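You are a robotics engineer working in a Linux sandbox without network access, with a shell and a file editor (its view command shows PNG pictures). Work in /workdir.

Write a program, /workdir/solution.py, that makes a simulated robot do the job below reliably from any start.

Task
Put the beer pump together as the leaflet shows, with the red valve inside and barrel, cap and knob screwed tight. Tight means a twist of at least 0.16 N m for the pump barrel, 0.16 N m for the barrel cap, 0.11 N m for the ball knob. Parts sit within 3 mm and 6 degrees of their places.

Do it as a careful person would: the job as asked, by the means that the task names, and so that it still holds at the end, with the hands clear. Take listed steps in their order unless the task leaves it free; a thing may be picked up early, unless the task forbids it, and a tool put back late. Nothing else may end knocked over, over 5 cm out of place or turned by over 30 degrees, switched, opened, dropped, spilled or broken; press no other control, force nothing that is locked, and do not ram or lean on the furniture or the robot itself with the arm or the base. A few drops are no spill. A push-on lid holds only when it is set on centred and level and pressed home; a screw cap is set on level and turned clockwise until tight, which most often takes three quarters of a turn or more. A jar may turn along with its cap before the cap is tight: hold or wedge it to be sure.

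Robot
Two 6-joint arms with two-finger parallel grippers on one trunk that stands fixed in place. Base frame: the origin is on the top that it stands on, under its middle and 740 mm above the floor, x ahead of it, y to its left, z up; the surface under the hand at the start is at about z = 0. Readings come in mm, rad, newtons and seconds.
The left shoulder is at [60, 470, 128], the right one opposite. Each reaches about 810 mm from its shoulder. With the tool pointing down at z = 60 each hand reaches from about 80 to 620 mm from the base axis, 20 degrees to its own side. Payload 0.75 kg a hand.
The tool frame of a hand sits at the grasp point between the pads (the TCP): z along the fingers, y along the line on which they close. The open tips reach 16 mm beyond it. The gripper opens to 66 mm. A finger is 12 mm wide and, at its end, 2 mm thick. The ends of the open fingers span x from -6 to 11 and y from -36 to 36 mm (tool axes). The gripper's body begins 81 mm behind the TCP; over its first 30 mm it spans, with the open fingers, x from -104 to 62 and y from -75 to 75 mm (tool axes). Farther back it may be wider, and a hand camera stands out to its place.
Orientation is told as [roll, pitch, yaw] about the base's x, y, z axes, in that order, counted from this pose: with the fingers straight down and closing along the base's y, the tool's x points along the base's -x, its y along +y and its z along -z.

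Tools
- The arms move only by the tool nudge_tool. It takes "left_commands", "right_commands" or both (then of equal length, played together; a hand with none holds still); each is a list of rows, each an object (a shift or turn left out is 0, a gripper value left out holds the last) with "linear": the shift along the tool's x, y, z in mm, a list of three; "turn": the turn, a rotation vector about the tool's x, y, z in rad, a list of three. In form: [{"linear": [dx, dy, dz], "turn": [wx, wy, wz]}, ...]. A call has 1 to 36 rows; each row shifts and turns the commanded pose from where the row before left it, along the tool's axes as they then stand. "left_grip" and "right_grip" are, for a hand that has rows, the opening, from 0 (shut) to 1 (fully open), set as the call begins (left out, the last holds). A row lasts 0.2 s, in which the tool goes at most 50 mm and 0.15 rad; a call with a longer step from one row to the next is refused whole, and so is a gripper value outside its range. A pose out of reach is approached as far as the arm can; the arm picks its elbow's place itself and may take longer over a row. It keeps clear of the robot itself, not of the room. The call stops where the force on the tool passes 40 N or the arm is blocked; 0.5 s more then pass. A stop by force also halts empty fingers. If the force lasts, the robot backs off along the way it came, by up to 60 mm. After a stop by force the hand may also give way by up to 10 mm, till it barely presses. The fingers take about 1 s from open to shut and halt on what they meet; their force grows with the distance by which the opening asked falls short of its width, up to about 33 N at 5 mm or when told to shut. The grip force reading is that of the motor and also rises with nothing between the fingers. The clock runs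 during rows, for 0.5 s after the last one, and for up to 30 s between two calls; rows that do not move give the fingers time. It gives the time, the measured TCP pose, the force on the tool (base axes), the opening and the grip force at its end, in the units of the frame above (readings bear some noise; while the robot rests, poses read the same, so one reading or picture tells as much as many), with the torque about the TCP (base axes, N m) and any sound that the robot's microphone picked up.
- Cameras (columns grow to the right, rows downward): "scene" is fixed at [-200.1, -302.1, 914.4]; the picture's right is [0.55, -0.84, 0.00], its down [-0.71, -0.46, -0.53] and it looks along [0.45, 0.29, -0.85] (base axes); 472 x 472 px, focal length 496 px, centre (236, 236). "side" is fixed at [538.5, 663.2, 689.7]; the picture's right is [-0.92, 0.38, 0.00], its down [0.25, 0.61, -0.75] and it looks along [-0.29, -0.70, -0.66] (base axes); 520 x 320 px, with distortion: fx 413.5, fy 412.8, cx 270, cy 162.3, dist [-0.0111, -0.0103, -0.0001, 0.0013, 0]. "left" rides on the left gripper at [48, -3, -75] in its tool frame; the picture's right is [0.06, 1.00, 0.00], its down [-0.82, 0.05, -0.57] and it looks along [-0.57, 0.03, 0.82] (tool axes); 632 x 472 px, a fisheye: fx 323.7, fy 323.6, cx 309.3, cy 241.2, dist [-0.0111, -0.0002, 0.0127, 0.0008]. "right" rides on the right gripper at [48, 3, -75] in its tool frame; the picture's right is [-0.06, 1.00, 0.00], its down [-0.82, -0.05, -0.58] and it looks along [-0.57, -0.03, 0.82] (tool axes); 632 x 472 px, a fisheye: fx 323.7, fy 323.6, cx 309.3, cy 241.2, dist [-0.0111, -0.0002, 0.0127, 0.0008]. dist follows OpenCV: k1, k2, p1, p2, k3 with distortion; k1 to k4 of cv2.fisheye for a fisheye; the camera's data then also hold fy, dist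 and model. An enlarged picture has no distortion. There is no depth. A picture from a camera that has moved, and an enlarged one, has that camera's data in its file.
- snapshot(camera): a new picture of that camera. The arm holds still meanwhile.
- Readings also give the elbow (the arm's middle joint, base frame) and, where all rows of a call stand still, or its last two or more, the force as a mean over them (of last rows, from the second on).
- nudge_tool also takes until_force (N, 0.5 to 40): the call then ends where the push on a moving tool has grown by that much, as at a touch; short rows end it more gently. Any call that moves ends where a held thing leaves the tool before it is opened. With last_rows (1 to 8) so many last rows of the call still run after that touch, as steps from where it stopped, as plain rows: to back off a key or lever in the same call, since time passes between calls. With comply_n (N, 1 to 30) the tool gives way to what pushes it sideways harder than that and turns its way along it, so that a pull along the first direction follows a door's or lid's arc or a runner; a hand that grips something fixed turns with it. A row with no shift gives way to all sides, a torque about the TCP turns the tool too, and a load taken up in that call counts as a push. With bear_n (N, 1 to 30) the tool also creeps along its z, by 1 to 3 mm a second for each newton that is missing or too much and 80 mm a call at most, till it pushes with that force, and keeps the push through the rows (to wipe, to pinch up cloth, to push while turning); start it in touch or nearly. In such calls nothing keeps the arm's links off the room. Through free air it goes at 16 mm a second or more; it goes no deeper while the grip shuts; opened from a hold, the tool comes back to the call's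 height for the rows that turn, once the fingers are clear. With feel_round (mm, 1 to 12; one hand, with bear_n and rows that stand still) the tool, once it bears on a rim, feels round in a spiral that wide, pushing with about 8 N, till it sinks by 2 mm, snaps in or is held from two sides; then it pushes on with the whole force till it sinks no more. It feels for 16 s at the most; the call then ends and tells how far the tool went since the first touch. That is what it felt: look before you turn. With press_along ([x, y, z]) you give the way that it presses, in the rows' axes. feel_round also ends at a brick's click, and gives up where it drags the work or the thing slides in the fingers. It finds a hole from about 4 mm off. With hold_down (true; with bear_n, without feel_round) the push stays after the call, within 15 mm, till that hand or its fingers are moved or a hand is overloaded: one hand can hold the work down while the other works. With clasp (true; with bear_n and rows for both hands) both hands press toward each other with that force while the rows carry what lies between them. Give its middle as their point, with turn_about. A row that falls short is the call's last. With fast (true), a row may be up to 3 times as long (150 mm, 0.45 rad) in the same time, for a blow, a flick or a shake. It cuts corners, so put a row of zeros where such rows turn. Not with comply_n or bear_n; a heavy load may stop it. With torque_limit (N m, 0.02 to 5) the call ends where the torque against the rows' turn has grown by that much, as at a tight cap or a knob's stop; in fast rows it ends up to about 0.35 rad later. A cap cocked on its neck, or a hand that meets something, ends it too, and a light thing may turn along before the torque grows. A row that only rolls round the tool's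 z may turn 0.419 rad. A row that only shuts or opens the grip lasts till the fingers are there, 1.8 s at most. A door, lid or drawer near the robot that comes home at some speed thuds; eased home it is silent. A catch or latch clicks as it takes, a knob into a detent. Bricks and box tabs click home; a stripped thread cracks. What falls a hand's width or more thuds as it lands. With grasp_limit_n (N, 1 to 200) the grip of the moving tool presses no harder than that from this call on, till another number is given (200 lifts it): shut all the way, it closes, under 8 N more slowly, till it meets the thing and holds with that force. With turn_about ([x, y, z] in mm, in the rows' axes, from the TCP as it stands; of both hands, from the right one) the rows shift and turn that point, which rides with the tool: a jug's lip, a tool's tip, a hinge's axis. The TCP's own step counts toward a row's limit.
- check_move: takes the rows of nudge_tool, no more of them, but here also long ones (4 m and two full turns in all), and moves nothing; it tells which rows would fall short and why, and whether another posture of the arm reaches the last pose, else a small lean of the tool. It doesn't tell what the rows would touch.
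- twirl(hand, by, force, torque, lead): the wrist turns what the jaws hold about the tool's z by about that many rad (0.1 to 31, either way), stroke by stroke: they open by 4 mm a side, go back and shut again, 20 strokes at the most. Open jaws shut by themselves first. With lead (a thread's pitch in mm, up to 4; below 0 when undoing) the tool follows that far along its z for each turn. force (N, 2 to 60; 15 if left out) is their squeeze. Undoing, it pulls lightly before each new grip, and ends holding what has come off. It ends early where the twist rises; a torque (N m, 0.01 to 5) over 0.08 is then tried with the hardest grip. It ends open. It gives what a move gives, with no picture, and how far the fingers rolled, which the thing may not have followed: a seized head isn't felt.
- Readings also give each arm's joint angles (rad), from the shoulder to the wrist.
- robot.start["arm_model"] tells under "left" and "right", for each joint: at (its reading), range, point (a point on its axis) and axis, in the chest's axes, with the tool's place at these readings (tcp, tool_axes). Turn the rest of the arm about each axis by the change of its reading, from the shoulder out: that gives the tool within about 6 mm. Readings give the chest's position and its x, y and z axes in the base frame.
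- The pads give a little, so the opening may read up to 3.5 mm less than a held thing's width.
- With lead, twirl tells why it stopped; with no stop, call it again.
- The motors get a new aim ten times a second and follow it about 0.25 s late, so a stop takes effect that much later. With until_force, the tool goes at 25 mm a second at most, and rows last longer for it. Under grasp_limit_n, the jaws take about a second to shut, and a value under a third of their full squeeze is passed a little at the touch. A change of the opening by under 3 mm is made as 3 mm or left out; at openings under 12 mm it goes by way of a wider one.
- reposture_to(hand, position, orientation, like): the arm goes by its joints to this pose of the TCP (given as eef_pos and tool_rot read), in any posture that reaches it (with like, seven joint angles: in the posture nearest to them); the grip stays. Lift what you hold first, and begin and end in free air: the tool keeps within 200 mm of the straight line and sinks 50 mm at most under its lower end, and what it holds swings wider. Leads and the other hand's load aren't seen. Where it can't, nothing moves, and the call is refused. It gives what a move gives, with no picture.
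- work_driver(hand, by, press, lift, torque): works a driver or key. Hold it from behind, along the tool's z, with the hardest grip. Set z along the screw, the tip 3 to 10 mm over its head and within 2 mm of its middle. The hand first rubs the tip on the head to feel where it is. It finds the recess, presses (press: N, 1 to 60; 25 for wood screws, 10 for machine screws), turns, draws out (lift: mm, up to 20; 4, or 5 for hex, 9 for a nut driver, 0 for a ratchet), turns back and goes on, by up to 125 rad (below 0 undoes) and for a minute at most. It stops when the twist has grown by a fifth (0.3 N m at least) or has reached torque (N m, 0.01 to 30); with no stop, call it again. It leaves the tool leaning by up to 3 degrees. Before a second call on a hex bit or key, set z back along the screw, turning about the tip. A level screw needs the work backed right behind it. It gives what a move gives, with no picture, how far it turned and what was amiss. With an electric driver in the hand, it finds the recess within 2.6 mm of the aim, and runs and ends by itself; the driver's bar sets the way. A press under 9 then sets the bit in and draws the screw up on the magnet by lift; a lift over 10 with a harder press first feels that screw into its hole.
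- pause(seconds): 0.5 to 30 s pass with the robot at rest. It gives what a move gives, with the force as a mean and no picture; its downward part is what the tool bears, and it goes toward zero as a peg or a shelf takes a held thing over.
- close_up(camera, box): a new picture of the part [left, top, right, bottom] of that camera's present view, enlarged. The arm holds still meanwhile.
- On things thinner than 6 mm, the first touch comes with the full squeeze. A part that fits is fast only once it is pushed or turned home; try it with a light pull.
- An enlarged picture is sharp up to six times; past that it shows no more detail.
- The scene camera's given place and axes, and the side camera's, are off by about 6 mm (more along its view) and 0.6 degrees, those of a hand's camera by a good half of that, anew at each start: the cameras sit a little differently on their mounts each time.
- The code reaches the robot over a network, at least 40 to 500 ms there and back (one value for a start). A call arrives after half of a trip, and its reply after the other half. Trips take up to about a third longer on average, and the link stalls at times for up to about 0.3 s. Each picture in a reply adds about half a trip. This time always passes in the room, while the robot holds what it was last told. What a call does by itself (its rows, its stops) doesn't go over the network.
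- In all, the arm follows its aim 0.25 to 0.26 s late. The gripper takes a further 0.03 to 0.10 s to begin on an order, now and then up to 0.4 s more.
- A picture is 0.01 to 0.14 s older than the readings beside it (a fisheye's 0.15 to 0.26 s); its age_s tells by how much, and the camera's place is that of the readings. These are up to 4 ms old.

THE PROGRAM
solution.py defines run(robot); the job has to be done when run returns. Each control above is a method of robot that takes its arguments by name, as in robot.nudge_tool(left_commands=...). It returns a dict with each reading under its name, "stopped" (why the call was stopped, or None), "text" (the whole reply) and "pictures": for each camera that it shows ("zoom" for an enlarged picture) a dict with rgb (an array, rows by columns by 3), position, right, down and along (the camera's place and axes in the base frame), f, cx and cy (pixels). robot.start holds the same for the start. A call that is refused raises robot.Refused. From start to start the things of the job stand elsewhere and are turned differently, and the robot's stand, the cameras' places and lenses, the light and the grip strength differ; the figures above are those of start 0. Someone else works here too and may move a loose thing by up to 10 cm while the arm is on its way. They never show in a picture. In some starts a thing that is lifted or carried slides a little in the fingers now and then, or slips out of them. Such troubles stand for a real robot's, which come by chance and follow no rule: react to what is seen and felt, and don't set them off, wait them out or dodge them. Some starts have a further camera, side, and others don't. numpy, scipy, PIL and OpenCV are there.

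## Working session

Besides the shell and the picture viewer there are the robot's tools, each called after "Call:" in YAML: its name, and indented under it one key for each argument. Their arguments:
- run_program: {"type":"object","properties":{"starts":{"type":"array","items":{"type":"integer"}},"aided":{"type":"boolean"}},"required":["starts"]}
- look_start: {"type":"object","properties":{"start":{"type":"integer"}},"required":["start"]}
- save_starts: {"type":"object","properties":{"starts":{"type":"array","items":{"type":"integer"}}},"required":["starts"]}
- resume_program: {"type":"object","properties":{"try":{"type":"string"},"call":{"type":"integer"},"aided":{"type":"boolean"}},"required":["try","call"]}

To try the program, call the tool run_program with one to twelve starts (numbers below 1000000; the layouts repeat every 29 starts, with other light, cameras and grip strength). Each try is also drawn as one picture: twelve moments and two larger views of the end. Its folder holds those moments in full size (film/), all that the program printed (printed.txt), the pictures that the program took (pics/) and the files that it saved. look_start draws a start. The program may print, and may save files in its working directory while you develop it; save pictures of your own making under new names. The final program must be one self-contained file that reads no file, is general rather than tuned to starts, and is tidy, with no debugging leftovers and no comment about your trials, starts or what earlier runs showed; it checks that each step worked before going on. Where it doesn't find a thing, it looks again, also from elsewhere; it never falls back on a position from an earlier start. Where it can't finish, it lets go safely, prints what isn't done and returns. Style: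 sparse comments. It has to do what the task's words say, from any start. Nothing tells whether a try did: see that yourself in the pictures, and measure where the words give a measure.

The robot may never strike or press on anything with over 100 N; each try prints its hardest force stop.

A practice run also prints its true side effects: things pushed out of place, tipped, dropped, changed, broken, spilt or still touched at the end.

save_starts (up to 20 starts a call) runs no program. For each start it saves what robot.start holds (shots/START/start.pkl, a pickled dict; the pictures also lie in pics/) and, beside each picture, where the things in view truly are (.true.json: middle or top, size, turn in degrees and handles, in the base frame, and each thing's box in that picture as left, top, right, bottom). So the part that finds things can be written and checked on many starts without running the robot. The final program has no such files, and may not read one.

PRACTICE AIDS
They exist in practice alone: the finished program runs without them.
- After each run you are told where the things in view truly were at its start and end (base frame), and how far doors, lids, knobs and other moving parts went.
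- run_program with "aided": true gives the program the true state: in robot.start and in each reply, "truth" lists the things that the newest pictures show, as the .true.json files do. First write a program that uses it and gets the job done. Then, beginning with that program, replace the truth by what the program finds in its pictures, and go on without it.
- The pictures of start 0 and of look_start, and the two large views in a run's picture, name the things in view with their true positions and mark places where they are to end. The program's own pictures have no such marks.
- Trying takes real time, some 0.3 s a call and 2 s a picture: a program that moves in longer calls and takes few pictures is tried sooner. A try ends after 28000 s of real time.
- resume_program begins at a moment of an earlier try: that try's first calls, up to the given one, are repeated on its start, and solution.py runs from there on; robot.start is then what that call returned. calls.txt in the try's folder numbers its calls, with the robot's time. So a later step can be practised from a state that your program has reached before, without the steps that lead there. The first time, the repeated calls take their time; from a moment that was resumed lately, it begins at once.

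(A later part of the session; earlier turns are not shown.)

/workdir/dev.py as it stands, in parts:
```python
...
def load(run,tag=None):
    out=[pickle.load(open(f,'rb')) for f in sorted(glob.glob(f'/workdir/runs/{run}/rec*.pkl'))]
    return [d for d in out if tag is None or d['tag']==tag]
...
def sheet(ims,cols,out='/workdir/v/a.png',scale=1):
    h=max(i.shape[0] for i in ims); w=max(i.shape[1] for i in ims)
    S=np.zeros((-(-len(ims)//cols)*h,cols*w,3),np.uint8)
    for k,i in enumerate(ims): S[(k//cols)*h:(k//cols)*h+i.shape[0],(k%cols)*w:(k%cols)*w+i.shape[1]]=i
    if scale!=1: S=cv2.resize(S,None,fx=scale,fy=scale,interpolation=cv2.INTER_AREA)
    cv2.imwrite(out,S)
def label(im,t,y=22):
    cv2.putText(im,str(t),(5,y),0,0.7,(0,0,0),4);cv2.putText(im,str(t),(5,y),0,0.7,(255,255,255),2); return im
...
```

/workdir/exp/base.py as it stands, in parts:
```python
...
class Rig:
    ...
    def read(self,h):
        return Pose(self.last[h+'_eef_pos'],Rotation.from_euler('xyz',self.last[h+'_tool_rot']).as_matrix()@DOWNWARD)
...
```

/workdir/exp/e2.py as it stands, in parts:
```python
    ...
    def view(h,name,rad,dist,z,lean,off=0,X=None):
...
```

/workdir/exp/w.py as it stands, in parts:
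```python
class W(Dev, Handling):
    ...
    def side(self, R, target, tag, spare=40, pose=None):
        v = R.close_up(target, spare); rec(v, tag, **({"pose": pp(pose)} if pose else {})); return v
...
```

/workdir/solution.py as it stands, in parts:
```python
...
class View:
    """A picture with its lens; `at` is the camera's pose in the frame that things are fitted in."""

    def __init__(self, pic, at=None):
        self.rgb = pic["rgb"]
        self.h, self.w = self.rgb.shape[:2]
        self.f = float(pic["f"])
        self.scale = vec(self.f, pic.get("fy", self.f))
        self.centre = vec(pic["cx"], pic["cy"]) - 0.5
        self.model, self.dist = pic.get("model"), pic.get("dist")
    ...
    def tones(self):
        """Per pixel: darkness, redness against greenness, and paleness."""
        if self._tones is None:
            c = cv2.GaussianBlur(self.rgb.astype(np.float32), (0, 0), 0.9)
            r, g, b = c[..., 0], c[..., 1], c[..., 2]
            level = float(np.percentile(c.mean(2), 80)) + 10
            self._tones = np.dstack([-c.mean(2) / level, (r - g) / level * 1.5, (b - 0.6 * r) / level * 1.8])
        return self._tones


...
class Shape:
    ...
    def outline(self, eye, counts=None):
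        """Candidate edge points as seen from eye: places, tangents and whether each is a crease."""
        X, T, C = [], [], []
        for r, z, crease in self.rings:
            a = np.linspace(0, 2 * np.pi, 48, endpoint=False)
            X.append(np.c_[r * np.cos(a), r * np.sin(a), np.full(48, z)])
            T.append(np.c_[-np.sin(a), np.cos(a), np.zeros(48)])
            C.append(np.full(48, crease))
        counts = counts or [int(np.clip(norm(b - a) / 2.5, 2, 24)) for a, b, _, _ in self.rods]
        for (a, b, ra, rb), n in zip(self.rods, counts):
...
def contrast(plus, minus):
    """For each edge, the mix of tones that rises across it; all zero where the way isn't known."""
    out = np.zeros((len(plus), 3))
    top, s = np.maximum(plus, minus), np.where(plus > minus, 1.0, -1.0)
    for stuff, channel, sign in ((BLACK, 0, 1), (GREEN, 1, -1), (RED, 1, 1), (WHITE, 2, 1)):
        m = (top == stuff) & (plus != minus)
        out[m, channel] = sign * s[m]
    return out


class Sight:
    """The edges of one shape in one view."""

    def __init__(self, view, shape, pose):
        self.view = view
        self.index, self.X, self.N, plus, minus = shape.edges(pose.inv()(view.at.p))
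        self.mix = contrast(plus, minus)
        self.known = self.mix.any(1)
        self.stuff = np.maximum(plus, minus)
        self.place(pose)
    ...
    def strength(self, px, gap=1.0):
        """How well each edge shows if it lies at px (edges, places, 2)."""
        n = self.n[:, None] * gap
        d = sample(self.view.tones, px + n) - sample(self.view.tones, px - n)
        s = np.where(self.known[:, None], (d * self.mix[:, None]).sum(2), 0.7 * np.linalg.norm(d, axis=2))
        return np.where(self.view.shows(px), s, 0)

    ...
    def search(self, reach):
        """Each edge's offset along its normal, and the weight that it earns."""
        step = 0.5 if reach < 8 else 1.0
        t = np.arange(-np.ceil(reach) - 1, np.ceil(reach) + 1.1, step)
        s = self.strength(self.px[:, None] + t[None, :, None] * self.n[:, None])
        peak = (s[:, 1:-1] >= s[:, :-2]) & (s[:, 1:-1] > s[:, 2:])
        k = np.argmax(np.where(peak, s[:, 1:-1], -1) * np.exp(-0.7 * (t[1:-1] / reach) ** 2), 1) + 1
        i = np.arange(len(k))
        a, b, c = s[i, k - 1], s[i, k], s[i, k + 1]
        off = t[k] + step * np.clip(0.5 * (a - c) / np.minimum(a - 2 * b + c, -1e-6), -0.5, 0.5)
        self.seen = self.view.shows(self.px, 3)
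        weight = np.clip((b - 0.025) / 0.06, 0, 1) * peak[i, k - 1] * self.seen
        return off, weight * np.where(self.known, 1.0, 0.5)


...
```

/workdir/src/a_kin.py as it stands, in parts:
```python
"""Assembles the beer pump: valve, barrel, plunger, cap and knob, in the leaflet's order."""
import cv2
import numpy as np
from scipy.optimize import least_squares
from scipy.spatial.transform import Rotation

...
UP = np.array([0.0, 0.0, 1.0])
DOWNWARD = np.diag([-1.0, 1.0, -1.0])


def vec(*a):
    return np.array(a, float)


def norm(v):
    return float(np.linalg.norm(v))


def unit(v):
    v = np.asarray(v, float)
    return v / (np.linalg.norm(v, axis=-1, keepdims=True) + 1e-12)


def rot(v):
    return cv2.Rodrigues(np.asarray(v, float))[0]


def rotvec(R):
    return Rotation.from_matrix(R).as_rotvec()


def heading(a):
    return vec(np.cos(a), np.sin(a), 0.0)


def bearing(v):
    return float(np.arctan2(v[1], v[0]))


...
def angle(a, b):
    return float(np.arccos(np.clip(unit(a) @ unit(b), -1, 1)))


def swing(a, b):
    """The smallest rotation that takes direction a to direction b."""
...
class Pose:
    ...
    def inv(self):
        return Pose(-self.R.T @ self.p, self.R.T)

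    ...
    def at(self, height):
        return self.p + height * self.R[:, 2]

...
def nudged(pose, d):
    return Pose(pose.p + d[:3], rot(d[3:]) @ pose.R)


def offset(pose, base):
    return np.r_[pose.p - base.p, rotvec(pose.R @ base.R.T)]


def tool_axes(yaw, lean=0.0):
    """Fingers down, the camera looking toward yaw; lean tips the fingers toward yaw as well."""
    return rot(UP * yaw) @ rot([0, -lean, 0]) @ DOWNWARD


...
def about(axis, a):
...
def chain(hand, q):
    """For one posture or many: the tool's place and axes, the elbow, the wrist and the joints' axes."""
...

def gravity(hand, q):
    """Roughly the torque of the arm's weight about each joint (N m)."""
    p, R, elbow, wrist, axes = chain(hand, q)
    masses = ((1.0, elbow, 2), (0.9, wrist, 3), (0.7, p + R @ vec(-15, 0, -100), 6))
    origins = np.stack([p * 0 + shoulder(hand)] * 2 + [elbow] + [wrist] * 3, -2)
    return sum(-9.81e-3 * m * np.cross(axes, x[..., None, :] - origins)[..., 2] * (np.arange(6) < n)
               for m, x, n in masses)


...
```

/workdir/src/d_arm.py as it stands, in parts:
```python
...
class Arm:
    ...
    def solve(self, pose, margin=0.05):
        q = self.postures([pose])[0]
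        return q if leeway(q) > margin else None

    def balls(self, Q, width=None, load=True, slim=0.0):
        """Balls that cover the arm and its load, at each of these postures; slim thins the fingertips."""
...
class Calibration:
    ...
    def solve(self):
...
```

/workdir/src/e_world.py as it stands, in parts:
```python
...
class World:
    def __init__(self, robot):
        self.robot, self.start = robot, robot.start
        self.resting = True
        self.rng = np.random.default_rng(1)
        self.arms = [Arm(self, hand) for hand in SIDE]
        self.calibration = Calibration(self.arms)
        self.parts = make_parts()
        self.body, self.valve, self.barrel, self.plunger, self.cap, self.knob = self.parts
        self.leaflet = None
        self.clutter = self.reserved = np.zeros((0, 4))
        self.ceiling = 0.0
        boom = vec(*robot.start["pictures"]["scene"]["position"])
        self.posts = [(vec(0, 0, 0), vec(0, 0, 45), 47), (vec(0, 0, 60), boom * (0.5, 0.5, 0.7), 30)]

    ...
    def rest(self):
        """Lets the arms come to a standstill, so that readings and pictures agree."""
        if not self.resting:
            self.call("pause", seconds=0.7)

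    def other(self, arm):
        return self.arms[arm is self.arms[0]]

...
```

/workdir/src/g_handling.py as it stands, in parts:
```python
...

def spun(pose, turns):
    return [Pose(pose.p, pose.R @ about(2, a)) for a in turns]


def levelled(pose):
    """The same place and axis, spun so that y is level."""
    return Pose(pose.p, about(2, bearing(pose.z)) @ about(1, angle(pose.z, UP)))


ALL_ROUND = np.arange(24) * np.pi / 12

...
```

View /workdir/v/a.png

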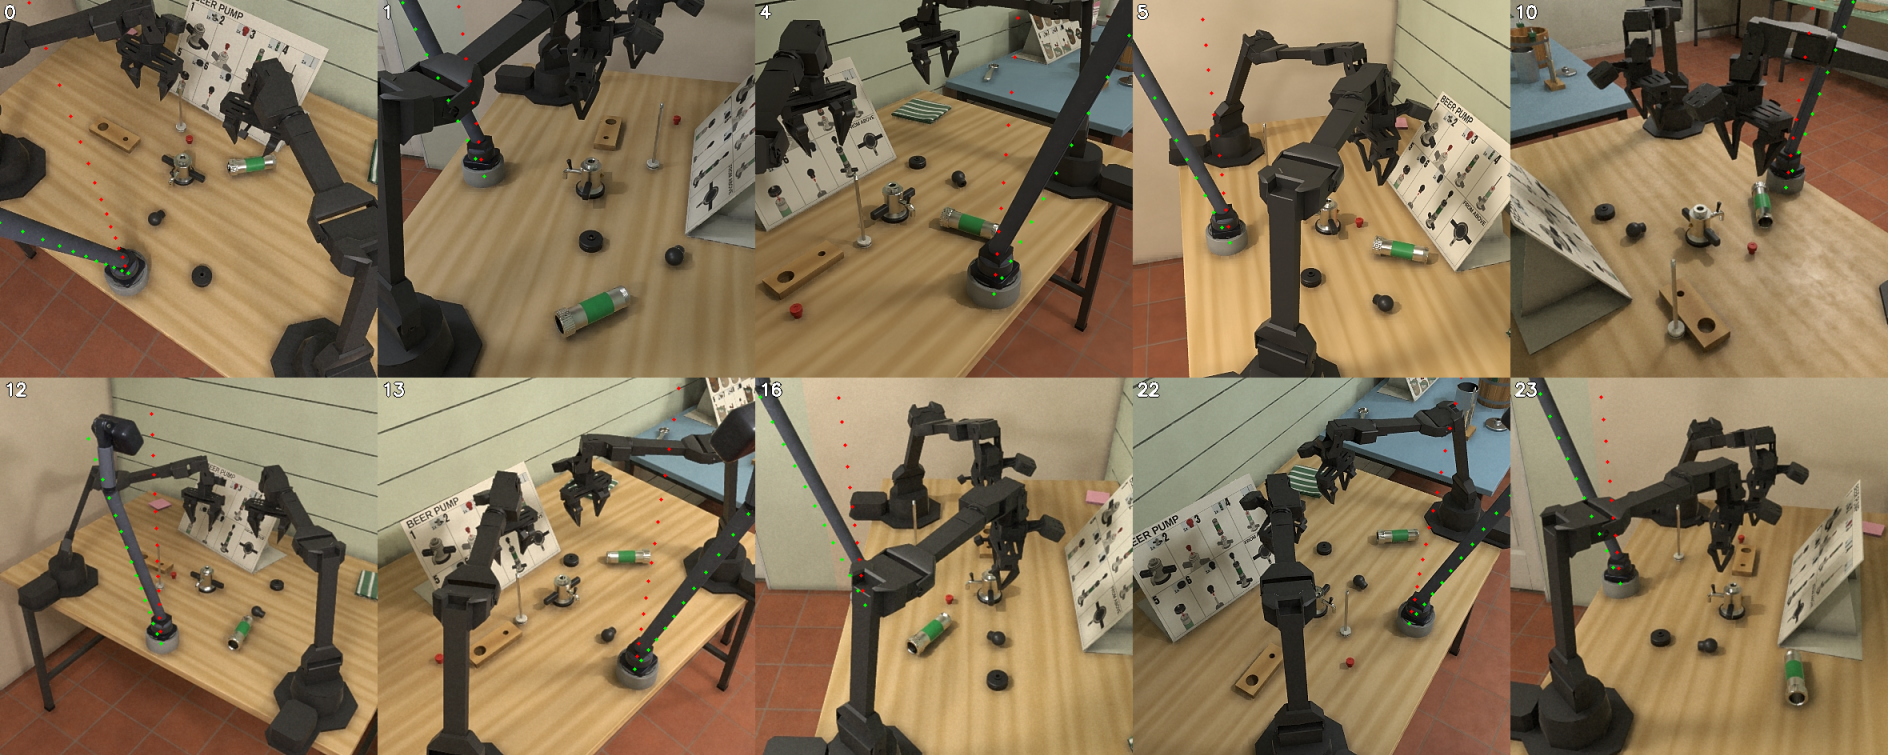

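Call:
resume_program:
  try: "025_start0"
  call: 471
  aided: true

```text
start 0: the program ran to its end; ended at 901 s after 33 calls; force stops 0; side effects: kp body is still touched; kp cap is still touched; picture: runs/030_start0/film.png
truly, at the start (base frame, mm): check valve middle [416.0, 99.0, 12.0], turned 15.0 degrees; pump plunger middle [447.0, 149.0, 88.0], turned 139.0 degrees; pump barrel middle [433.0, -95.0, 21.0], turned -46.0 degrees; barrel cap middle [92.0, -149.0, 12.0], turned -48.0 degrees; ball knob middle [155.0, 29.0, 17.0], turned -99.0 degrees; beer pump body middle [293.0, 50.0, 42.0], turned -90.0 degrees; drying block middle [315.0, 295.0, 9.0], turned -90.0 degrees; leaflet middle [634.0, 70.0, 133.0], turned -94.0 degrees
truly, at the end (base frame, mm): pump plunger middle [232.0, 139.0, 182.0], turned 118.0 degrees; pump barrel middle [232.0, 138.0, 137.0], turned 177.0 degrees; barrel cap middle [232.0, 139.0, 202.0], turned -16.0 degrees; ball knob middle [124.0, 237.0, 23.0], turned -45.0 degrees; beer pump body middle [215.0, 138.0, 42.0], turned -89.0 degrees; drying block middle [315.0, 295.0, 9.0], turned -90.0 degrees; leaflet middle [634.0, 70.0, 133.0], turned -94.0 degrees
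start lag [ -0.2 -14.6 -12.1   0.1   0.4  -5.2] tau [ 0.11 -0.29  0.01  0.03 -0.03 -0.19] F [-0.3  1.  -0.1] [231.3 139.8 205.8]
[ 0.   -0.38 -0.3  -0.   -0.    0.  ]
4 lag [-0.5 -4.3 -3.8  0.1  0.8 -5.5] tau [ 0.04 -2.11 -1.32  0.   -0.01 -0.17] F [-0.4  1.6  4.5] [231.2 139.7 205.7]
8 lag [-0.5  6.2  4.4  0.1  1.3 -5.5] tau [-0.01 -5.02 -3.69 -0.04  0.05 -0.11] F [-0.4  1.4 12.6] [231.2 139.7 205.6]
12 lag [ 0.5 15.5 13.8 -1.5 -0.5 -8.4] tau [-0.04 -7.37 -6.02 -0.1  -0.09 -0.08] F [ 0.4 -0.1 19.8] [231.2 139.8 205.4]
16 lag [  1.8  24.8  20.9  -3.2   0.1 -12. ] tau [-0.06 -8.57 -6.74  0.09  0.05  0.15] F [-0.5  0.4 22.7] [231.3 140.  204.5]
20 lag [  1.4  28.1  28.2  -0.1   1.  -17.6] tau [ -0.34 -10.08  -8.44  -0.06  -0.34   0.17] F [ 1. -1. 27.] [231.9 139.8 201.4]
12 lag [  1.8   7.2  11.3  -0.2   0.4 -17.3] tau [-0.21 -5.94 -5.14 -0.04 -0.31  0.16] F [ 0.7 -1.2 16.1] [232.  139.9 201.5]
4 lag [  1.8 -13.9  -5.4  -0.2  -0.1 -17.3] tau [-0.28 -1.16 -1.01  0.02 -0.13  0.23] F [ 0.2 -0.2  2.9] [232.  139.9 201.6]
0 lag [  2.1 -23.2 -15.1  -0.4   1.7 -16.9] tau [-0.2   0.21 -0.02 -0.06 -0.03  0.22] F [ 0.3 -0.7 -0.1] [232.1 139.9 201.7]
(0, 0.012) lag [ 13.8 -23.4 -14.9  -0.4   1.7 -17.2] tau [-0.84  0.42 -0.13 -0.34 -0.15  0.22] F [ 2.3 -0.9 -0.2] [232.  139.8 201.7]
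(0, -0.012) lag [ -9.8 -22.9 -15.4  -0.4   1.8 -16.8] tau [ 0.36  0.14 -0.22  0.3  -0.16  0.17] F [-0.7 -1.7  0.1] [232.1 140.  201.7]
(3, 0.012) lag [  4.3 -23.7 -14.5   6.7   0.  -17.3] tau [-0.47 -0.   -0.02 -0.28 -0.01  0.1 ] F [0.9 0.4 0. ] [231.9 140.  201.7]
(3, -0.012) lag [  2.8 -22.5 -15.6 -12.6   2.6 -15.2] tau [ 0.32  0.17 -0.15  0.36 -0.13  0.2 ] F [-0.7 -1.6  0. ] [232.3 140.  201.8]
(4, 0.012) lag [  2.2 -23.2 -14.8  -0.2  11.4 -15.8] tau [-0.06 -0.08 -0.59  0.12 -0.81  0.16] F [ 0.4 -1.5 -0.8] [232.  140.3 201.8]
(4, -0.012) lag [  2.6 -22.4 -15.8  -0.6  -9.4 -15.4] tau [-0.13  0.41  0.71 -0.1   0.72  0.18] F [-0.6  0.8  0.1] [232.2 140.  201.8]
(5, 0.012) lag [  2.4 -21.9 -16.3  -0.5   2.7  -6.6] tau [-0.01  0.31  0.09 -0.11  0.12 -0.01] F [ 0.4 -0.6  0. ] [232.1 140.1 201.8]
(5, -0.012) lag [  1.6 -22.9 -15.    1.7   0.7 -30.6] tau [-0.03  0.58  0.12  0.15  0.07  0.27] F [ 0.1 -1.6 -0.3] [232.2 140.2 201.8]
```

```bash
cd /workdir; cat > /tmp/t4.py <<'EOF'
exec(open('/workdir/dev.py').read())
ims=[]
for s,c in ((0,'left'),(4,'left'),(10,'left'),(13,'left'),(9,'right'),(3,'right')):
    S=pickle.load(open(f'/workdir/shots/{s}/start.pkl','rb'))
    rgb=S['pictures'][c]['rgb']; x=cv2.GaussianBlur(rgb.astype(np.float32),(0,0),0.9)+4
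    ref=np.median(x[20:200,120:500].reshape(-1,3),0); print(ref)
    l=np.log(x/ref); a=l[...,0]-l[...,1]; b=l[...,2]-l[...,0]
    ims+=[label(rgb[...,::-1].copy(),s),np.clip(np.dstack([128+b*150,128+l[...,1]*80,128+a*150]),0,255).astype(np.uint8)]
sheet(ims,4,scale=0.75)
EOF
python /tmp/t4.py
```

```text
[155.78 122.85  83.13]
[129.77 107.47  70.3 ]
[169.06 144.17  95.51]
[157.17 125.14  81.75]
[188.97 153.97 103.56]
[188.84 157.64 112.73]
```

View /workdir/v/a.png

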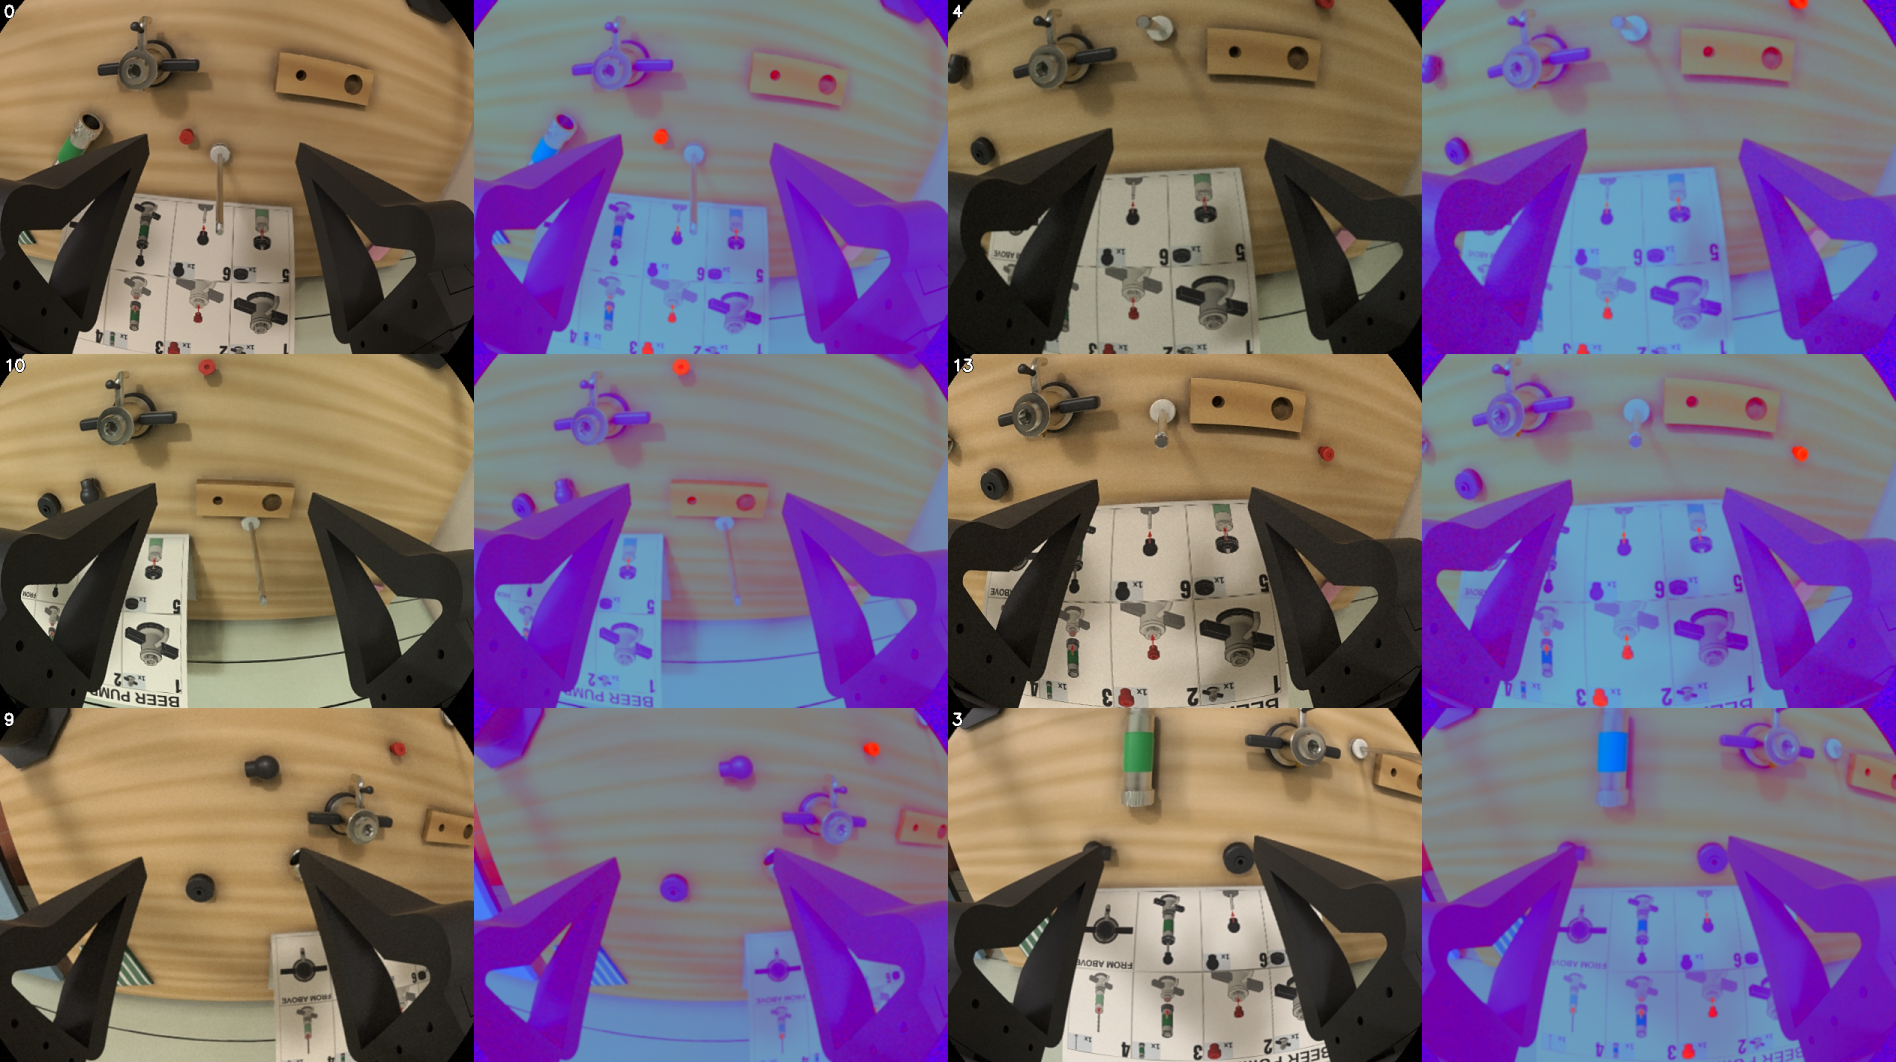

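```bash
cd /workdir; mkdir -p old && cp -r src old/src1 && cp dev.py old/dev1.py && python - <<'EOF'
s=open('src/a_kin.py').read()
s=s.replace('''import cv2
import numpy as np
from scipy.optimize import least_squares
''','''import copy
from collections import namedtuple
from functools import cached_property

import cv2
import numpy as np
from scipy.optimize import least_squares
from scipy.spatial import ConvexHull
''')
s=s.replace('''DOWNWARD = np.diag([-1.0, 1.0, -1.0])
''','''DOWNWARD = np.diag([-1.0, 1.0, -1.0])
ALL_ROUND = np.arange(24) * np.pi / 12
''')
s=s.replace('''def tool_axes(''','''def spun(pose, turns):
    return [Pose(pose.p, pose.R @ rot(UP * a)) for a in turns]


def segment_distance(X, a, b):
    t = np.clip((X - a) @ (b - a) / ((b - a) @ (b - a)), 0, 1)
    return np.linalg.norm(X - a - t[..., None] * (b - a), axis=-1)


def tool_axes(''')
s=s.replace('''def gravity(hand, q):
    """Roughly the torque of the arm's weight about each joint (N m)."""
    p, R, elbow, wrist, axes = chain(hand, q)
    masses = ((1.0, elbow, 2), (0.9, wrist, 3), (0.7, p + R @ vec(-15, 0, -100), 6))
''','''def gravity(hand, q, load=0.0):
    """Roughly the torque about each joint (N m) of the arm's weight and of a load on the TCP (N)."""
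    p, R, elbow, wrist, axes = chain(hand, q)
    masses = ((1.0, elbow, 2), (0.9, wrist, 3), (0.7, p + R @ vec(-15, 0, -100), 6), (load / 9.81, p, 6))
''')
open('src/a_kin.py','w').write(s)
EOF
cat > src/b_fit.py <<'EOF'


# ---------------------------------------------------------------- pictures

class View:
    """A picture with its lens; `at` is the camera's pose in the frame that things are fitted in."""

    def __init__(self, pic, at=None):
        self.rgb = pic["rgb"]
        self.h, self.w = self.rgb.shape[:2]
        self.f = float(pic["f"])
        self.scale = vec(self.f, pic.get("fy", self.f))
        self.centre = vec(pic["cx"], pic["cy"]) - 0.5
        self.model, self.dist = pic.get("model"), pic.get("dist")
        self.told = Pose(pic["position"], rot(rotvec(np.c_[pic["right"], pic["down"], pic["along"]])))
        self.at = at or self.told
        # For every fourth pixel, how far off the nearest thing is that stands in the way.
        self.front = np.full((self.h // 4 + 2, self.w // 4 + 2), np.inf)

    def project(self, X):
        x = (np.asarray(X, float) - self.at.p) @ self.at.R
        if self.model != "fisheye":
            return x[..., :2] / np.maximum(x[..., 2:], 1.0) * self.scale + self.centre
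        r = np.hypot(x[..., 0], x[..., 1]) + 1e-9
        t = np.minimum(np.arctan2(r, x[..., 2]), 1.6)
        return x[..., :2] * (t * self.bulge(t) / r)[..., None] * self.scale + self.centre

    def bulge(self, t):
        s, k = t * t, self.dist
        return 1 + s * (k[0] + s * (k[1] + s * (k[2] + s * k[3])))

    def ray(self, px):
        u = (np.asarray(px, float) - self.centre) / self.scale
        if self.model != "fisheye":
            return unit(np.concatenate([u, np.ones_like(u[..., :1])], -1)) @ self.at.R.T
        d = t = np.linalg.norm(u, axis=-1, keepdims=True) + 1e-9
        for _ in range(5):
            t = d / self.bulge(t)
        return np.concatenate([u * np.sin(t) / d, np.cos(t)], -1) @ self.at.R.T

    def on_level(self, px, z):
        d = self.ray(px)
        return self.at.p + d * (z - self.at.p[2]) / np.minimum(d[..., 2:], -1e-3)

    def behind(self, balls=(), hulls=()):
        """The same view with these balls and convex things standing in it."""
        rays = self.ray(4.0 * np.moveaxis(np.indices(self.front.shape)[::-1], 0, -1))
        front = np.where(rays @ self.at.z > 0.5, self.front, 0.0)
        for ball in balls:
            to = ball[:3] - self.at.p
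            along = rays @ to
            gap = ball[3] ** 2 - to @ to + along ** 2
            hit = (gap > 0) & (along > 0)
            front[hit] = np.minimum(front[hit], along[hit] - np.sqrt(gap[hit]))
        for corners in hulls:
            faces = ConvexHull(corners).equations
            slope = rays @ faces[:, :3].T + 1e-12
            t = -(faces[:, :3] @ self.at.p + faces[:, 3]) / slope
            enter, leave = np.where(slope < 0, t, -np.inf).max(-1), np.where(slope > 0, t, np.inf).min(-1)
            front = np.where((enter < leave) & (leave > 0), np.minimum(front, enter), front)
        out = copy.copy(self)
        out.front = front
        return out

    def shows(self, px, distance=1e4):
        ok = (px[..., 0] >= 3) & (px[..., 0] < self.w - 4) & (px[..., 1] >= 3) & (px[..., 1] < self.h - 4)
        i = np.where(ok[..., None], np.round(px / 4), 0).astype(int)
        return ok & (self.front[i[..., 1], i[..., 0]] > distance)

    def sees(self, X):
        return self.shows(self.project(X), np.linalg.norm(X - self.at.p, axis=-1))

    @cached_property
    def smooth(self):
        return cv2.GaussianBlur(self.rgb.astype(np.float32), (0, 0), 0.9)

    @cached_property
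    def tones(self):
        """Per pixel: darkness, redness against greenness, and paleness."""
        r, g, b = np.moveaxis(self.smooth, 2, 0)
        grey = (r + g + b) / 3
        return np.dstack([-grey, (r - g) * 1.5, (b - 0.6 * r) * 1.8]) / (float(np.percentile(grey, 80)) + 10)


def sample(img, px):
    px = np.asarray(px, np.float32)
    flat = px.reshape(-1, 2)
    flat = np.concatenate([flat, np.zeros((500 - len(flat) % 500, 2), np.float32)]).reshape(-1, 500, 2)
    out = cv2.remap(img, flat, None, cv2.INTER_LINEAR, borderMode=cv2.BORDER_REPLICATE)
    return out.reshape((-1,) + img.shape[2:])[:px.size // 2].reshape(px.shape[:-1] + img.shape[2:])


# ---------------------------------------------------------------- shapes and their edges

AIR, PLAIN, WHITE, RED, GREEN, BLACK, SHADE = range(7)


class Shape:
    """A solid made of turned pieces, rods, balls and rounded bars; its edge points lie `grain` apart."""

    def __init__(self, grain=2.5):
        self.solids, self.rings, self.rods, self.balls = [], [], [], []
        self.grain, self.floor = grain, -1.0

    def turned(self, stuff, outline, bore=0.0, rings=None, sides=True):
        o = np.array(outline, float)
        zs = o[:, 1] + 1e-4 * np.arange(len(o))

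        def inside(X, e):
            r, z = np.hypot(X[..., 0], X[..., 1]), X[..., 2]
            reach = np.minimum(np.interp(z - e, zs, o[:, 0]), np.interp(z + e, zs, o[:, 0]))
            return (z > zs[0] + e) & (z < zs[-1] - e) & (r < reach - e) & (r > (bore + e if bore else -1))
        wide = o[:, 0].max()
        self.solids.append((stuff, inside, vec(-wide, -wide, zs[0]), vec(wide, wide, zs[-1])))
        self.rings += [(r, z * UP, False) for r, z in (o if rings is None else o[list(rings)])]
        if sides:
            self.rods += [(a[1] * UP, b[1] * UP, a[0], b[0]) for a, b in zip(o, o[1:]) if b[1] - a[1] > 2.5]
        return self

    def crease(self, *rings):
        self.rings += [(r, z * UP, True) for r, z in rings]
        return self

    def rod(self, stuff, a, b, ra, rb, edges=True):
        a, b = vec(*a), vec(*b)

        def inside(X, e):
            t = np.clip((X - a) @ (b - a) / ((b - a) @ (b - a)), 0, 1)
            return np.linalg.norm(X - a - t[..., None] * (b - a), axis=-1) < ra + (rb - ra) * t - e
        self.solids.append((stuff, inside, np.minimum(a - ra, b - rb), np.maximum(a + ra, b + rb)))
        if edges:
            self.rods.append((a, b, ra, rb))
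        return self

    def ball(self, stuff, c, r):
        c = vec(*c)
        self.solids.append((stuff, lambda X, e: np.linalg.norm(X - c, axis=-1) < r - e, c - r, c + r))
        self.balls.append((c, r))
        return self

    def bar(self, stuff, c, half, r):
        c, core = vec(*c), vec(*half) - r
        self.solids.append((stuff, lambda X, e: np.linalg.norm(np.maximum(np.abs(X - c) - core, 0), axis=-1) < r - e,
                            c - half, c + half))
        for k in range(3):
            for s in ((1, 1), (1, -1), (-1, 1), (-1, -1)):
                self.rods.append((c + core * np.insert(s, k, -1), c + core * np.insert(s, k, 1), r, r))
        return self

    def joined(self, other, d):
        out = Shape(self.grain)
        out.solids = self.solids + [(stuff, lambda X, e, inside=inside: inside(X - d, e), low + d, high + d)
                                    for stuff, inside, low, high in other.solids]
        out.rings = self.rings + [(r, c + d, crease) for r, c, crease in other.rings]
        out.rods = self.rods + [(a + d, b + d, ra, rb) for a, b, ra, rb in other.rods]
        out.balls = self.balls + [(c + d, r) for c, r in other.balls]
        return out

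    def above(self, floor):
        out = copy.copy(self)
        out.floor = floor
        return out

    def circle(self, r, c, F=np.eye(3)):
        a = np.linspace(0, 2 * np.pi, max(int(6.3 * r / self.grain), 12), endpoint=False)
        return c + np.c_[r * np.cos(a), r * np.sin(a), 0 * a] @ F.T, np.c_[-np.sin(a), np.cos(a), 0 * a] @ F.T

    def outline(self, eye):
        """Candidate edge points as seen from eye: places, tangents and whether each is a crease."""
        pieces = [(*self.circle(r, c), crease) for r, c, crease in self.rings]
        for a, b, ra, rb in self.rods:
            u, n = unit(b - a), max(int(norm(b - a) / self.grain), 2)
            along = (eye - a) @ u
            out = eye - a - along * u
            c = (ra + (rb - ra) * along / norm(b - a)) / (norm(out) + 1e-6)
            for s in (1, -1) if abs(c) < 1 else ():
                w = c * unit(out) + s * np.sqrt(1 - c * c) * np.cross(u, unit(out))
                run = b - a + (rb - ra) * w
                pieces.append((a + ra * w + (np.arange(n)[:, None] + 0.5) / n * run, np.tile(unit(run), (n, 1)), False))
        for c, r in self.balls:
            k = min(r / norm(eye - c), 1.0)
            pieces.append((*self.circle(r * np.sqrt(1 - k * k), c + r * k * unit(eye - c), swing(UP, eye - c)), False))
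        X, T, C = zip(*pieces)
        return np.concatenate(X), np.concatenate(T), np.repeat(C, [len(x) for x in X])

    def first_hit(self, X, toward, steps, e):
        stuff = np.zeros((len(X), len(steps)), np.uint8)
        slope = 1 / np.where(np.abs(toward) < 1e-9, 1e-9, toward)
        for s, inside, low, high in self.solids:
            a, b = (low - X) * slope, (high - X) * slope
            near, far = np.minimum(a, b).max(1), np.maximum(a, b).min(1)
            rows = np.nonzero(near < far)[0]
            i, k = np.nonzero((steps > near[rows, None]) & (steps < far[rows, None]))
            hit = inside(X[rows[i]] + steps[k, None] * toward[rows[i]], e)
            stuff[rows[i[hit]], k[hit]] = s
        return stuff[np.arange(len(X)), np.argmax(stuff > 0, 1)]

    def edges(self, eye):
        """The visible edges: place, sideways direction, and the stuff on either side."""
        X, T, C = self.outline(eye)
        toward = unit(eye - X)
        far = np.r_[np.arange(240, 24, -4.0), np.arange(24, 4, -1.0), np.arange(4, -0.1, -0.5)]
        free = self.first_hit(X, toward, far, 0.2) == AIR
        i = np.nonzero(free & (np.abs((T * toward).sum(1)) < 0.97) & (X[:, 2] > self.floor))[0]
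        N = unit(np.cross(T[i], toward[i]))
        plus, minus = (self.first_hit(X[i] + s * 0.6 * N, toward[i], np.r_[far, -far[-2::-1]], 0.0) for s in (1, -1))
        use = (plus != minus) | C[i]
        return X[i][use], N[use], plus[use], minus[use]


def contrast(plus, minus):
    """For each edge, the mix of tones that rises across it; all zero where the way isn't known."""
    out = np.zeros((len(plus), 3))
    top, s = np.maximum(plus, minus), np.where(plus > minus, 1.0, -1.0)
    for stuff, channel, sign in ((SHADE, 0, 1), (BLACK, 0, 1), (GREEN, 1, -1), (RED, 1, 1), (WHITE, 2, 1)):
        m = (top == stuff) & (plus != minus)
        out[m, channel] = sign * s[m]
    return out


class Sight:
    """The edges of one shape in one view."""

    def __init__(self, view, shape, pose):
        self.view = view
        self.X, self.N, plus, minus = shape.edges(pose.inv()(view.at.p))
        self.mix = contrast(plus, minus)
        self.known = self.mix.any(1)
        self.worth = np.where(self.known, 1.0, 0.4)
        # A black edge doesn't show against the black robot, even if that is behind it.
        self.distance = np.where(np.maximum(plus, minus) == BLACK, 1e4, np.linalg.norm(pose(self.X) - view.at.p, axis=1))
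        self.place(pose)

    def place(self, pose):
        self.px = self.view.project(pose(self.X))
        d = self.view.project(pose(self.X + 0.1 * self.N)) - self.px
        self.n = unit(d)
        self.seen = self.view.shows(self.px, self.distance)
        self.per_mm = 10 * float(np.median(np.linalg.norm(d[self.seen], axis=1))) if self.seen.any() else 1.0

    def strength(self, px, gap=1.0):
        """How well each edge shows if it lies at px (edges, places, 2)."""
        n = self.n[:, None] * gap
        d = sample(self.view.tones, px + n) - sample(self.view.tones, px - n)
        s = np.where(self.known[:, None], (d * self.mix[:, None]).sum(2), 0.7 * np.linalg.norm(d, axis=2))
        return np.where(self.view.shows(px, self.distance[:, None]), s, 0)

    def best_shift(self, reach):
        """The shift in the picture, up to reach mm, that lays the edges best, and how well it does."""
        best, reach = np.zeros(2), reach * self.per_mm
        step = max(reach / 12, 1.0)
        while True:
            g = np.arange(-round(reach / step), round(reach / step) + 1) * step
            S = best + np.stack(np.meshgrid(g, g), -1).reshape(-1, 2)
            score = self.worth @ np.clip(self.strength(self.px[:, None] + S, step), -0.1, 0.3)
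            best = S[np.argmax(score)]
            if step <= 1.5:
                return best, score.max()
            reach, step = 1.5 * step, max(step / 3, 1.0)

    def search(self, reach):
        """Each edge's offset along its normal, and the weight that it earns."""
        step = 0.5 if reach < 8 else 1.0
        t = np.arange(-np.ceil(reach) - 1, np.ceil(reach) + 1.1, step)
        s = self.strength(self.px[:, None] + t[None, :, None] * self.n[:, None])
        peak = (s[:, 1:-1] >= s[:, :-2]) & (s[:, 1:-1] > s[:, 2:])
        k = np.argmax(np.where(peak, s[:, 1:-1], -1) * np.exp(-0.7 * (t[1:-1] / reach) ** 2), 1) + 1
        i = np.arange(len(k))
        a, b, c = s[i, k - 1], s[i, k], s[i, k + 1]
        off = t[k] + step * np.clip(0.5 * (a - c) / np.minimum(a - 2 * b + c, -1e-6), -0.5, 0.5)
        return off, np.clip((b - 0.025) / 0.06, 0, 1) * peak[i, k - 1] * self.seen


# info: about the pose's shift and turn; shown: the part of the edges that is in sight;
# share: the part of those that was found; score: their length, less some of those not found.
Fit = namedtuple("Fit", "pose info shown share score")


def fit(view, shape, pose, loose, shift=0.0, reach=3.0):
    """Lays the shape's edges on the picture's. loose: how far the pose may be off (shift, turn)."""
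    hold, prior = np.diag(1 / np.square(loose)), pose
    for it, part in enumerate((None, 1, 1, 0.7, 0.5, 0.35, 0.25, 0.15, 0.1, 0.1)):
        if it in (0, 2, 6):
            s = Sight(view, shape, pose)
        s.place(pose)
        if s.seen.sum() < 8:
            return Fit(prior, np.zeros((6, 6)), 0.0, 0.0, 0.0)
        if part is None:
            off, w, r = s.n @ s.best_shift(shift)[0], s.seen * 1.0, 6.0
        else:
            r = max(reach * part * s.per_mm, 2.0)
            off, w = s.search(r)
        J = np.stack([((view.project(nudged(pose, e * np.eye(6)[k])(s.X)) - s.px) * s.n).sum(1) / e
                      for k, e in enumerate((0.05, 0.05, 0.05, 5e-4, 5e-4, 5e-4))], 1)
        d, pull = np.zeros(6), -hold @ offset(pose, prior)
        for _ in range(5):
            k = w * s.worth / (1 + ((off - J @ d) / (0.35 * r)) ** 2) / (1.2 + 0.25 * r + 0.12 * s.per_mm) ** 2
            info = J.T @ (J * k[:, None])
            d = np.linalg.solve(info + hold, pull + J.T @ (k * off))
        pose = nudged(pose, d)
    total = s.worth @ s.seen
    good = s.worth @ ((w > 0.25) & (np.abs(off - J @ d) < 1.0 + 0.2 * s.per_mm))
    return Fit(pose, info, total / s.worth.sum(), good / total, (good - 0.5 * (total - good)) * shape.grain)
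EOF
cat > src/c_shapes.py <<'EOF'


# ---------------------------------------------------------------- the things, z along the pump's axis

def body_shape():
    s = Shape(3.0)
    s.turned(PLAIN, [(29, 12), (21.5, 21), (21.5, 63), (24, 63), (24, 72)], rings=[], sides=False).crease((24, 71.8))
    s.turned(PLAIN, [(15, 72), (15, 83), (14.2, 84)], bore=7, rings=[], sides=False).crease((14.2, 84), (7.3, 83.6))
    s.turned(BLACK, [(34, 0), (34, 9), (29, 12)])
    for k in (1, -1):
        s.bar(BLACK, (0, k * 44, 34), (7.9, 24, 10), 5.1)
    for a, b in (((-20, 0, 54), (-55, 0, 54)), ((-55, 0, 54), (-63, 0, 46)), ((-63, 0, 46), (-63, 0, 33))):
        s.rod(PLAIN, a, b, 5, 5, edges=False)
    return s.rod(BLACK, (-47.1, 0, 60), (-50.6, 0, 77), 3.1, 5.2).ball(BLACK, (-50.6, 0, 77), 5.2)


def valve_shape():
    s = Shape(1.2).turned(RED, [(5.9, 0), (6.7, 0.8), (6.7, 13)], rings=[0, 1])
    return s.turned(RED, [(10.5, 13), (10.5, 22), (9.6, 23)]).crease((3.5, 23))


def barrel_shape():
    s = Shape().turned(PLAIN, [(22.1, 0.7), (22.1, 18.6)], bore=15.5)
    s.turned(PLAIN, [(18.5, 18.6), (18.5, 43.5)], rings=[]).turned(GREEN, [(18.9, 43.5), (18.9, 95.3)])
    s.turned(PLAIN, [(18.5, 95.3), (18.5, 118), (18.2, 118), (18.2, 129.6)], bore=16.6, rings=[3])
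    return s.turned(SHADE, [(16.7, 96), (16.7, 129.4)], bore=15.9, rings=[1], sides=False)


def plunger_shape():
    s = Shape(2.0).turned(WHITE, [(13.5, 0), (15.4, 2), (15.4, 5.3)]).turned(BLACK, [(15.4, 5.3), (15.4, 8.1)], rings=[])
    s.turned(WHITE, [(15.4, 8.1), (15.4, 12.9)])
    return s.turned(PLAIN, [(4, 12.9), (4, 175), (3, 176)], rings=[1]).crease((3, 176))


def cap_shape():
    s = Shape(2.0).turned(BLACK, [(24.1, 0), (24.1, 12.5), (23.8, 16.6), (22.7, 18)], rings=[0, 2, 3])
    return s.turned(BLACK, [(8.5, 18), (8.5, 22.8)], rings=[1]).crease((8.5, 22.8), (4.5, 22.8))


def knob_shape():
    return Shape(1.6).turned(BLACK, [(11.4, 0), (11.8, 16)], rings=[0]).ball(BLACK, (0, 0, 27.2), 17.7)


def block_shape():
    s = Shape(4.0).bar(PLAIN, (0, 0, 9), (75, 28, 9), 0.5)
    for x, r in ((-37, 7), (45, 13)):
        s = s.joined(Shape().turned(SHADE, [(r, 10), (r, 18.1)], rings=[1], sides=False), vec(x, 0, 0))
    return s


# A patch of colour by which a thing is first noticed: where on it, and its least and greatest area.
Mark = namedtuple("Mark", "stuff place least most")
# Where a part goes: the height of its lower end; from there, the rises at which it enters and at which it first
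# rests; how high it is hidden; its thread's pitch, the twist that ends the screwing, and the push meanwhile.
Seat = namedtuple("Seat", "height entry start hidden pitch twist push", defaults=(0, 0, 0))


class Part:
    """A thing on the table, covered by balls. Its frame's origin is at its lower end.

    rests: the ways it can lie, as (tilt of its axis, height of its origin).
    holds: where to grip it, as (height on its axis, width, how far beyond the TCP); the first is for fitting it.
    """

    def __init__(self, name, shape, length, balls, mark, rests, holds=(), seat=None):
        self.name, self.shape, self.length, self.balls = name, shape, length, np.array(balls, float)
        self.mark, self.rests, self.holds, self.seat = mark, rests, holds, seat
        self.radius = float((np.hypot(*self.balls[:, :2].T) + self.balls[:, 3]).max())
        self.pose = self.last_seen = None

    def placed(self, pose=None):
        return np.c_[(pose or self.pose)(self.balls[:, :3]), self.balls[:, 3]]

    def middle(self, pose=None):
        return (pose or self.pose).at(self.length / 2)

    def resting(self, rest, spot, yaw):
        """Its pose when it lies in that way with its middle over the spot."""
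        R = about(2, yaw) @ about(1, rest[0])
        return Pose(np.r_[spot[:2] - R[:2, 2] * self.length / 2, rest[1]], R)

    def rest_of(self, pose):
        return min(self.rests, key=lambda rest: abs(rest[0] - angle(pose.z, UP)))

    def laid(self, pose):
        """The nearest pose in which it rests on the table."""
        return self.resting(self.rest_of(pose), self.middle(pose), bearing(pose.z if lying(pose) else pose.R[:, 0]))

    def lose(self, where=None):
        self.last_seen = where if where is not None or self.pose is None else self.middle()
        self.pose = None

    def take_on(self, part):
        d = part.seat.height * UP
        self.shape = self.shape.joined(part.shape, d)
        self.balls = np.r_[self.balls, part.placed(Pose(d))]
        self.length = max(self.length, part.seat.height + part.length)


def lying(pose):
    return abs(pose.z[2]) < 0.8


def column(low, high, radius, count):
    return [(0, 0, z, radius) for z in np.linspace(low, high, count)]


def make_parts():
    wings = [(0, s * y, 34, 13) for y in (31, 45, 58) for s in (1, -1)]
    tap = [(-36, 0, 54, 9), (-58, 0, 48, 13), (-63, 0, 36, 8), (-50, 0, 73, 11), (27, 0, 52, 8)]
    rim = [(*(13 * heading(a)[:2]), 10, 14) for a in ALL_ROUND[::3]]
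    return [
        Part("pump body", body_shape(), 84, [(0, 0, 4, 36), (0, 0, 36, 26), (0, 0, 64, 27)] + wings + tap,
             Mark(BLACK, (0, 0, 28), 1200, 12000), [(0, 0)], [(67, 48, 3)]),
        Part("drying block", block_shape(), 18, [(x, y, 5, 18) for x in np.linspace(-62, 62, 8) for y in (-15, 15)],
             Mark(SHADE, (-37, 0, 18), 40, 400), [(0, 0)]),
        Part("check valve", valve_shape(), 23, [(0, 0, 6, 9), (0, 0, 16, 12.5)],
             Mark(RED, (0, 0, 14), 150, 900), [(0, 0), (1.28, 6.4), (np.pi / 2, 10.5), (np.pi, 23)],
             [(18, 21, 11), (17, 21, 9)], Seat(71.2, 13, 0, 13)),
        Part("pump barrel", barrel_shape(), 130, [(0, 0, 12, 25)] + column(34, 117, 22, 6),
             Mark(GREEN, (0, 0, 69), 300, 3200), [(0, 0), (1.6, 22.6), (np.pi, 130)],
             [(108, 37, 0), (75, 38, 2), (55, 38, 2)], Seat(72, 23, 6.5, 0, 2.2, 0.2, 7)),
        Part("pump plunger", plunger_shape(), 176, [(0, 0, 7, 17)] + column(24, 172, 7, 15),
             Mark(WHITE, (0, 0, 10), 120, 1500), [(0, 0), (1.64, 16.2)],
             [(131, 8, 2), (100, 8, 10), (60, 8, 8)], Seat(94, 108, 0, 112)),
        Part("barrel cap", cap_shape(), 23, [(0, 0, 12, 13)] + rim,
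             Mark(BLACK, (0, 0, 12), 600, 3200), [(0, 0), (np.pi / 2, 24), (np.pi, 23)],
             [(9, 48, 8), (9, 48, 4)], Seat(190, 80, 6, 0, 2.0, 0.2, 7)),
        Part("ball knob", knob_shape(), 45, [(0, 0, 27.2, 18), (0, 0, 8, 14)],
             Mark(BLACK, (0, 0, 25), 500, 2200), [(0, 0), (1.36, 11.6)],
             [(27.2, 35, 2), (27.2, 35, 5)], Seat(259, 11, 8, 0, 1.25, 0.125, 12))]
EOF
```

```text
(no output)
```

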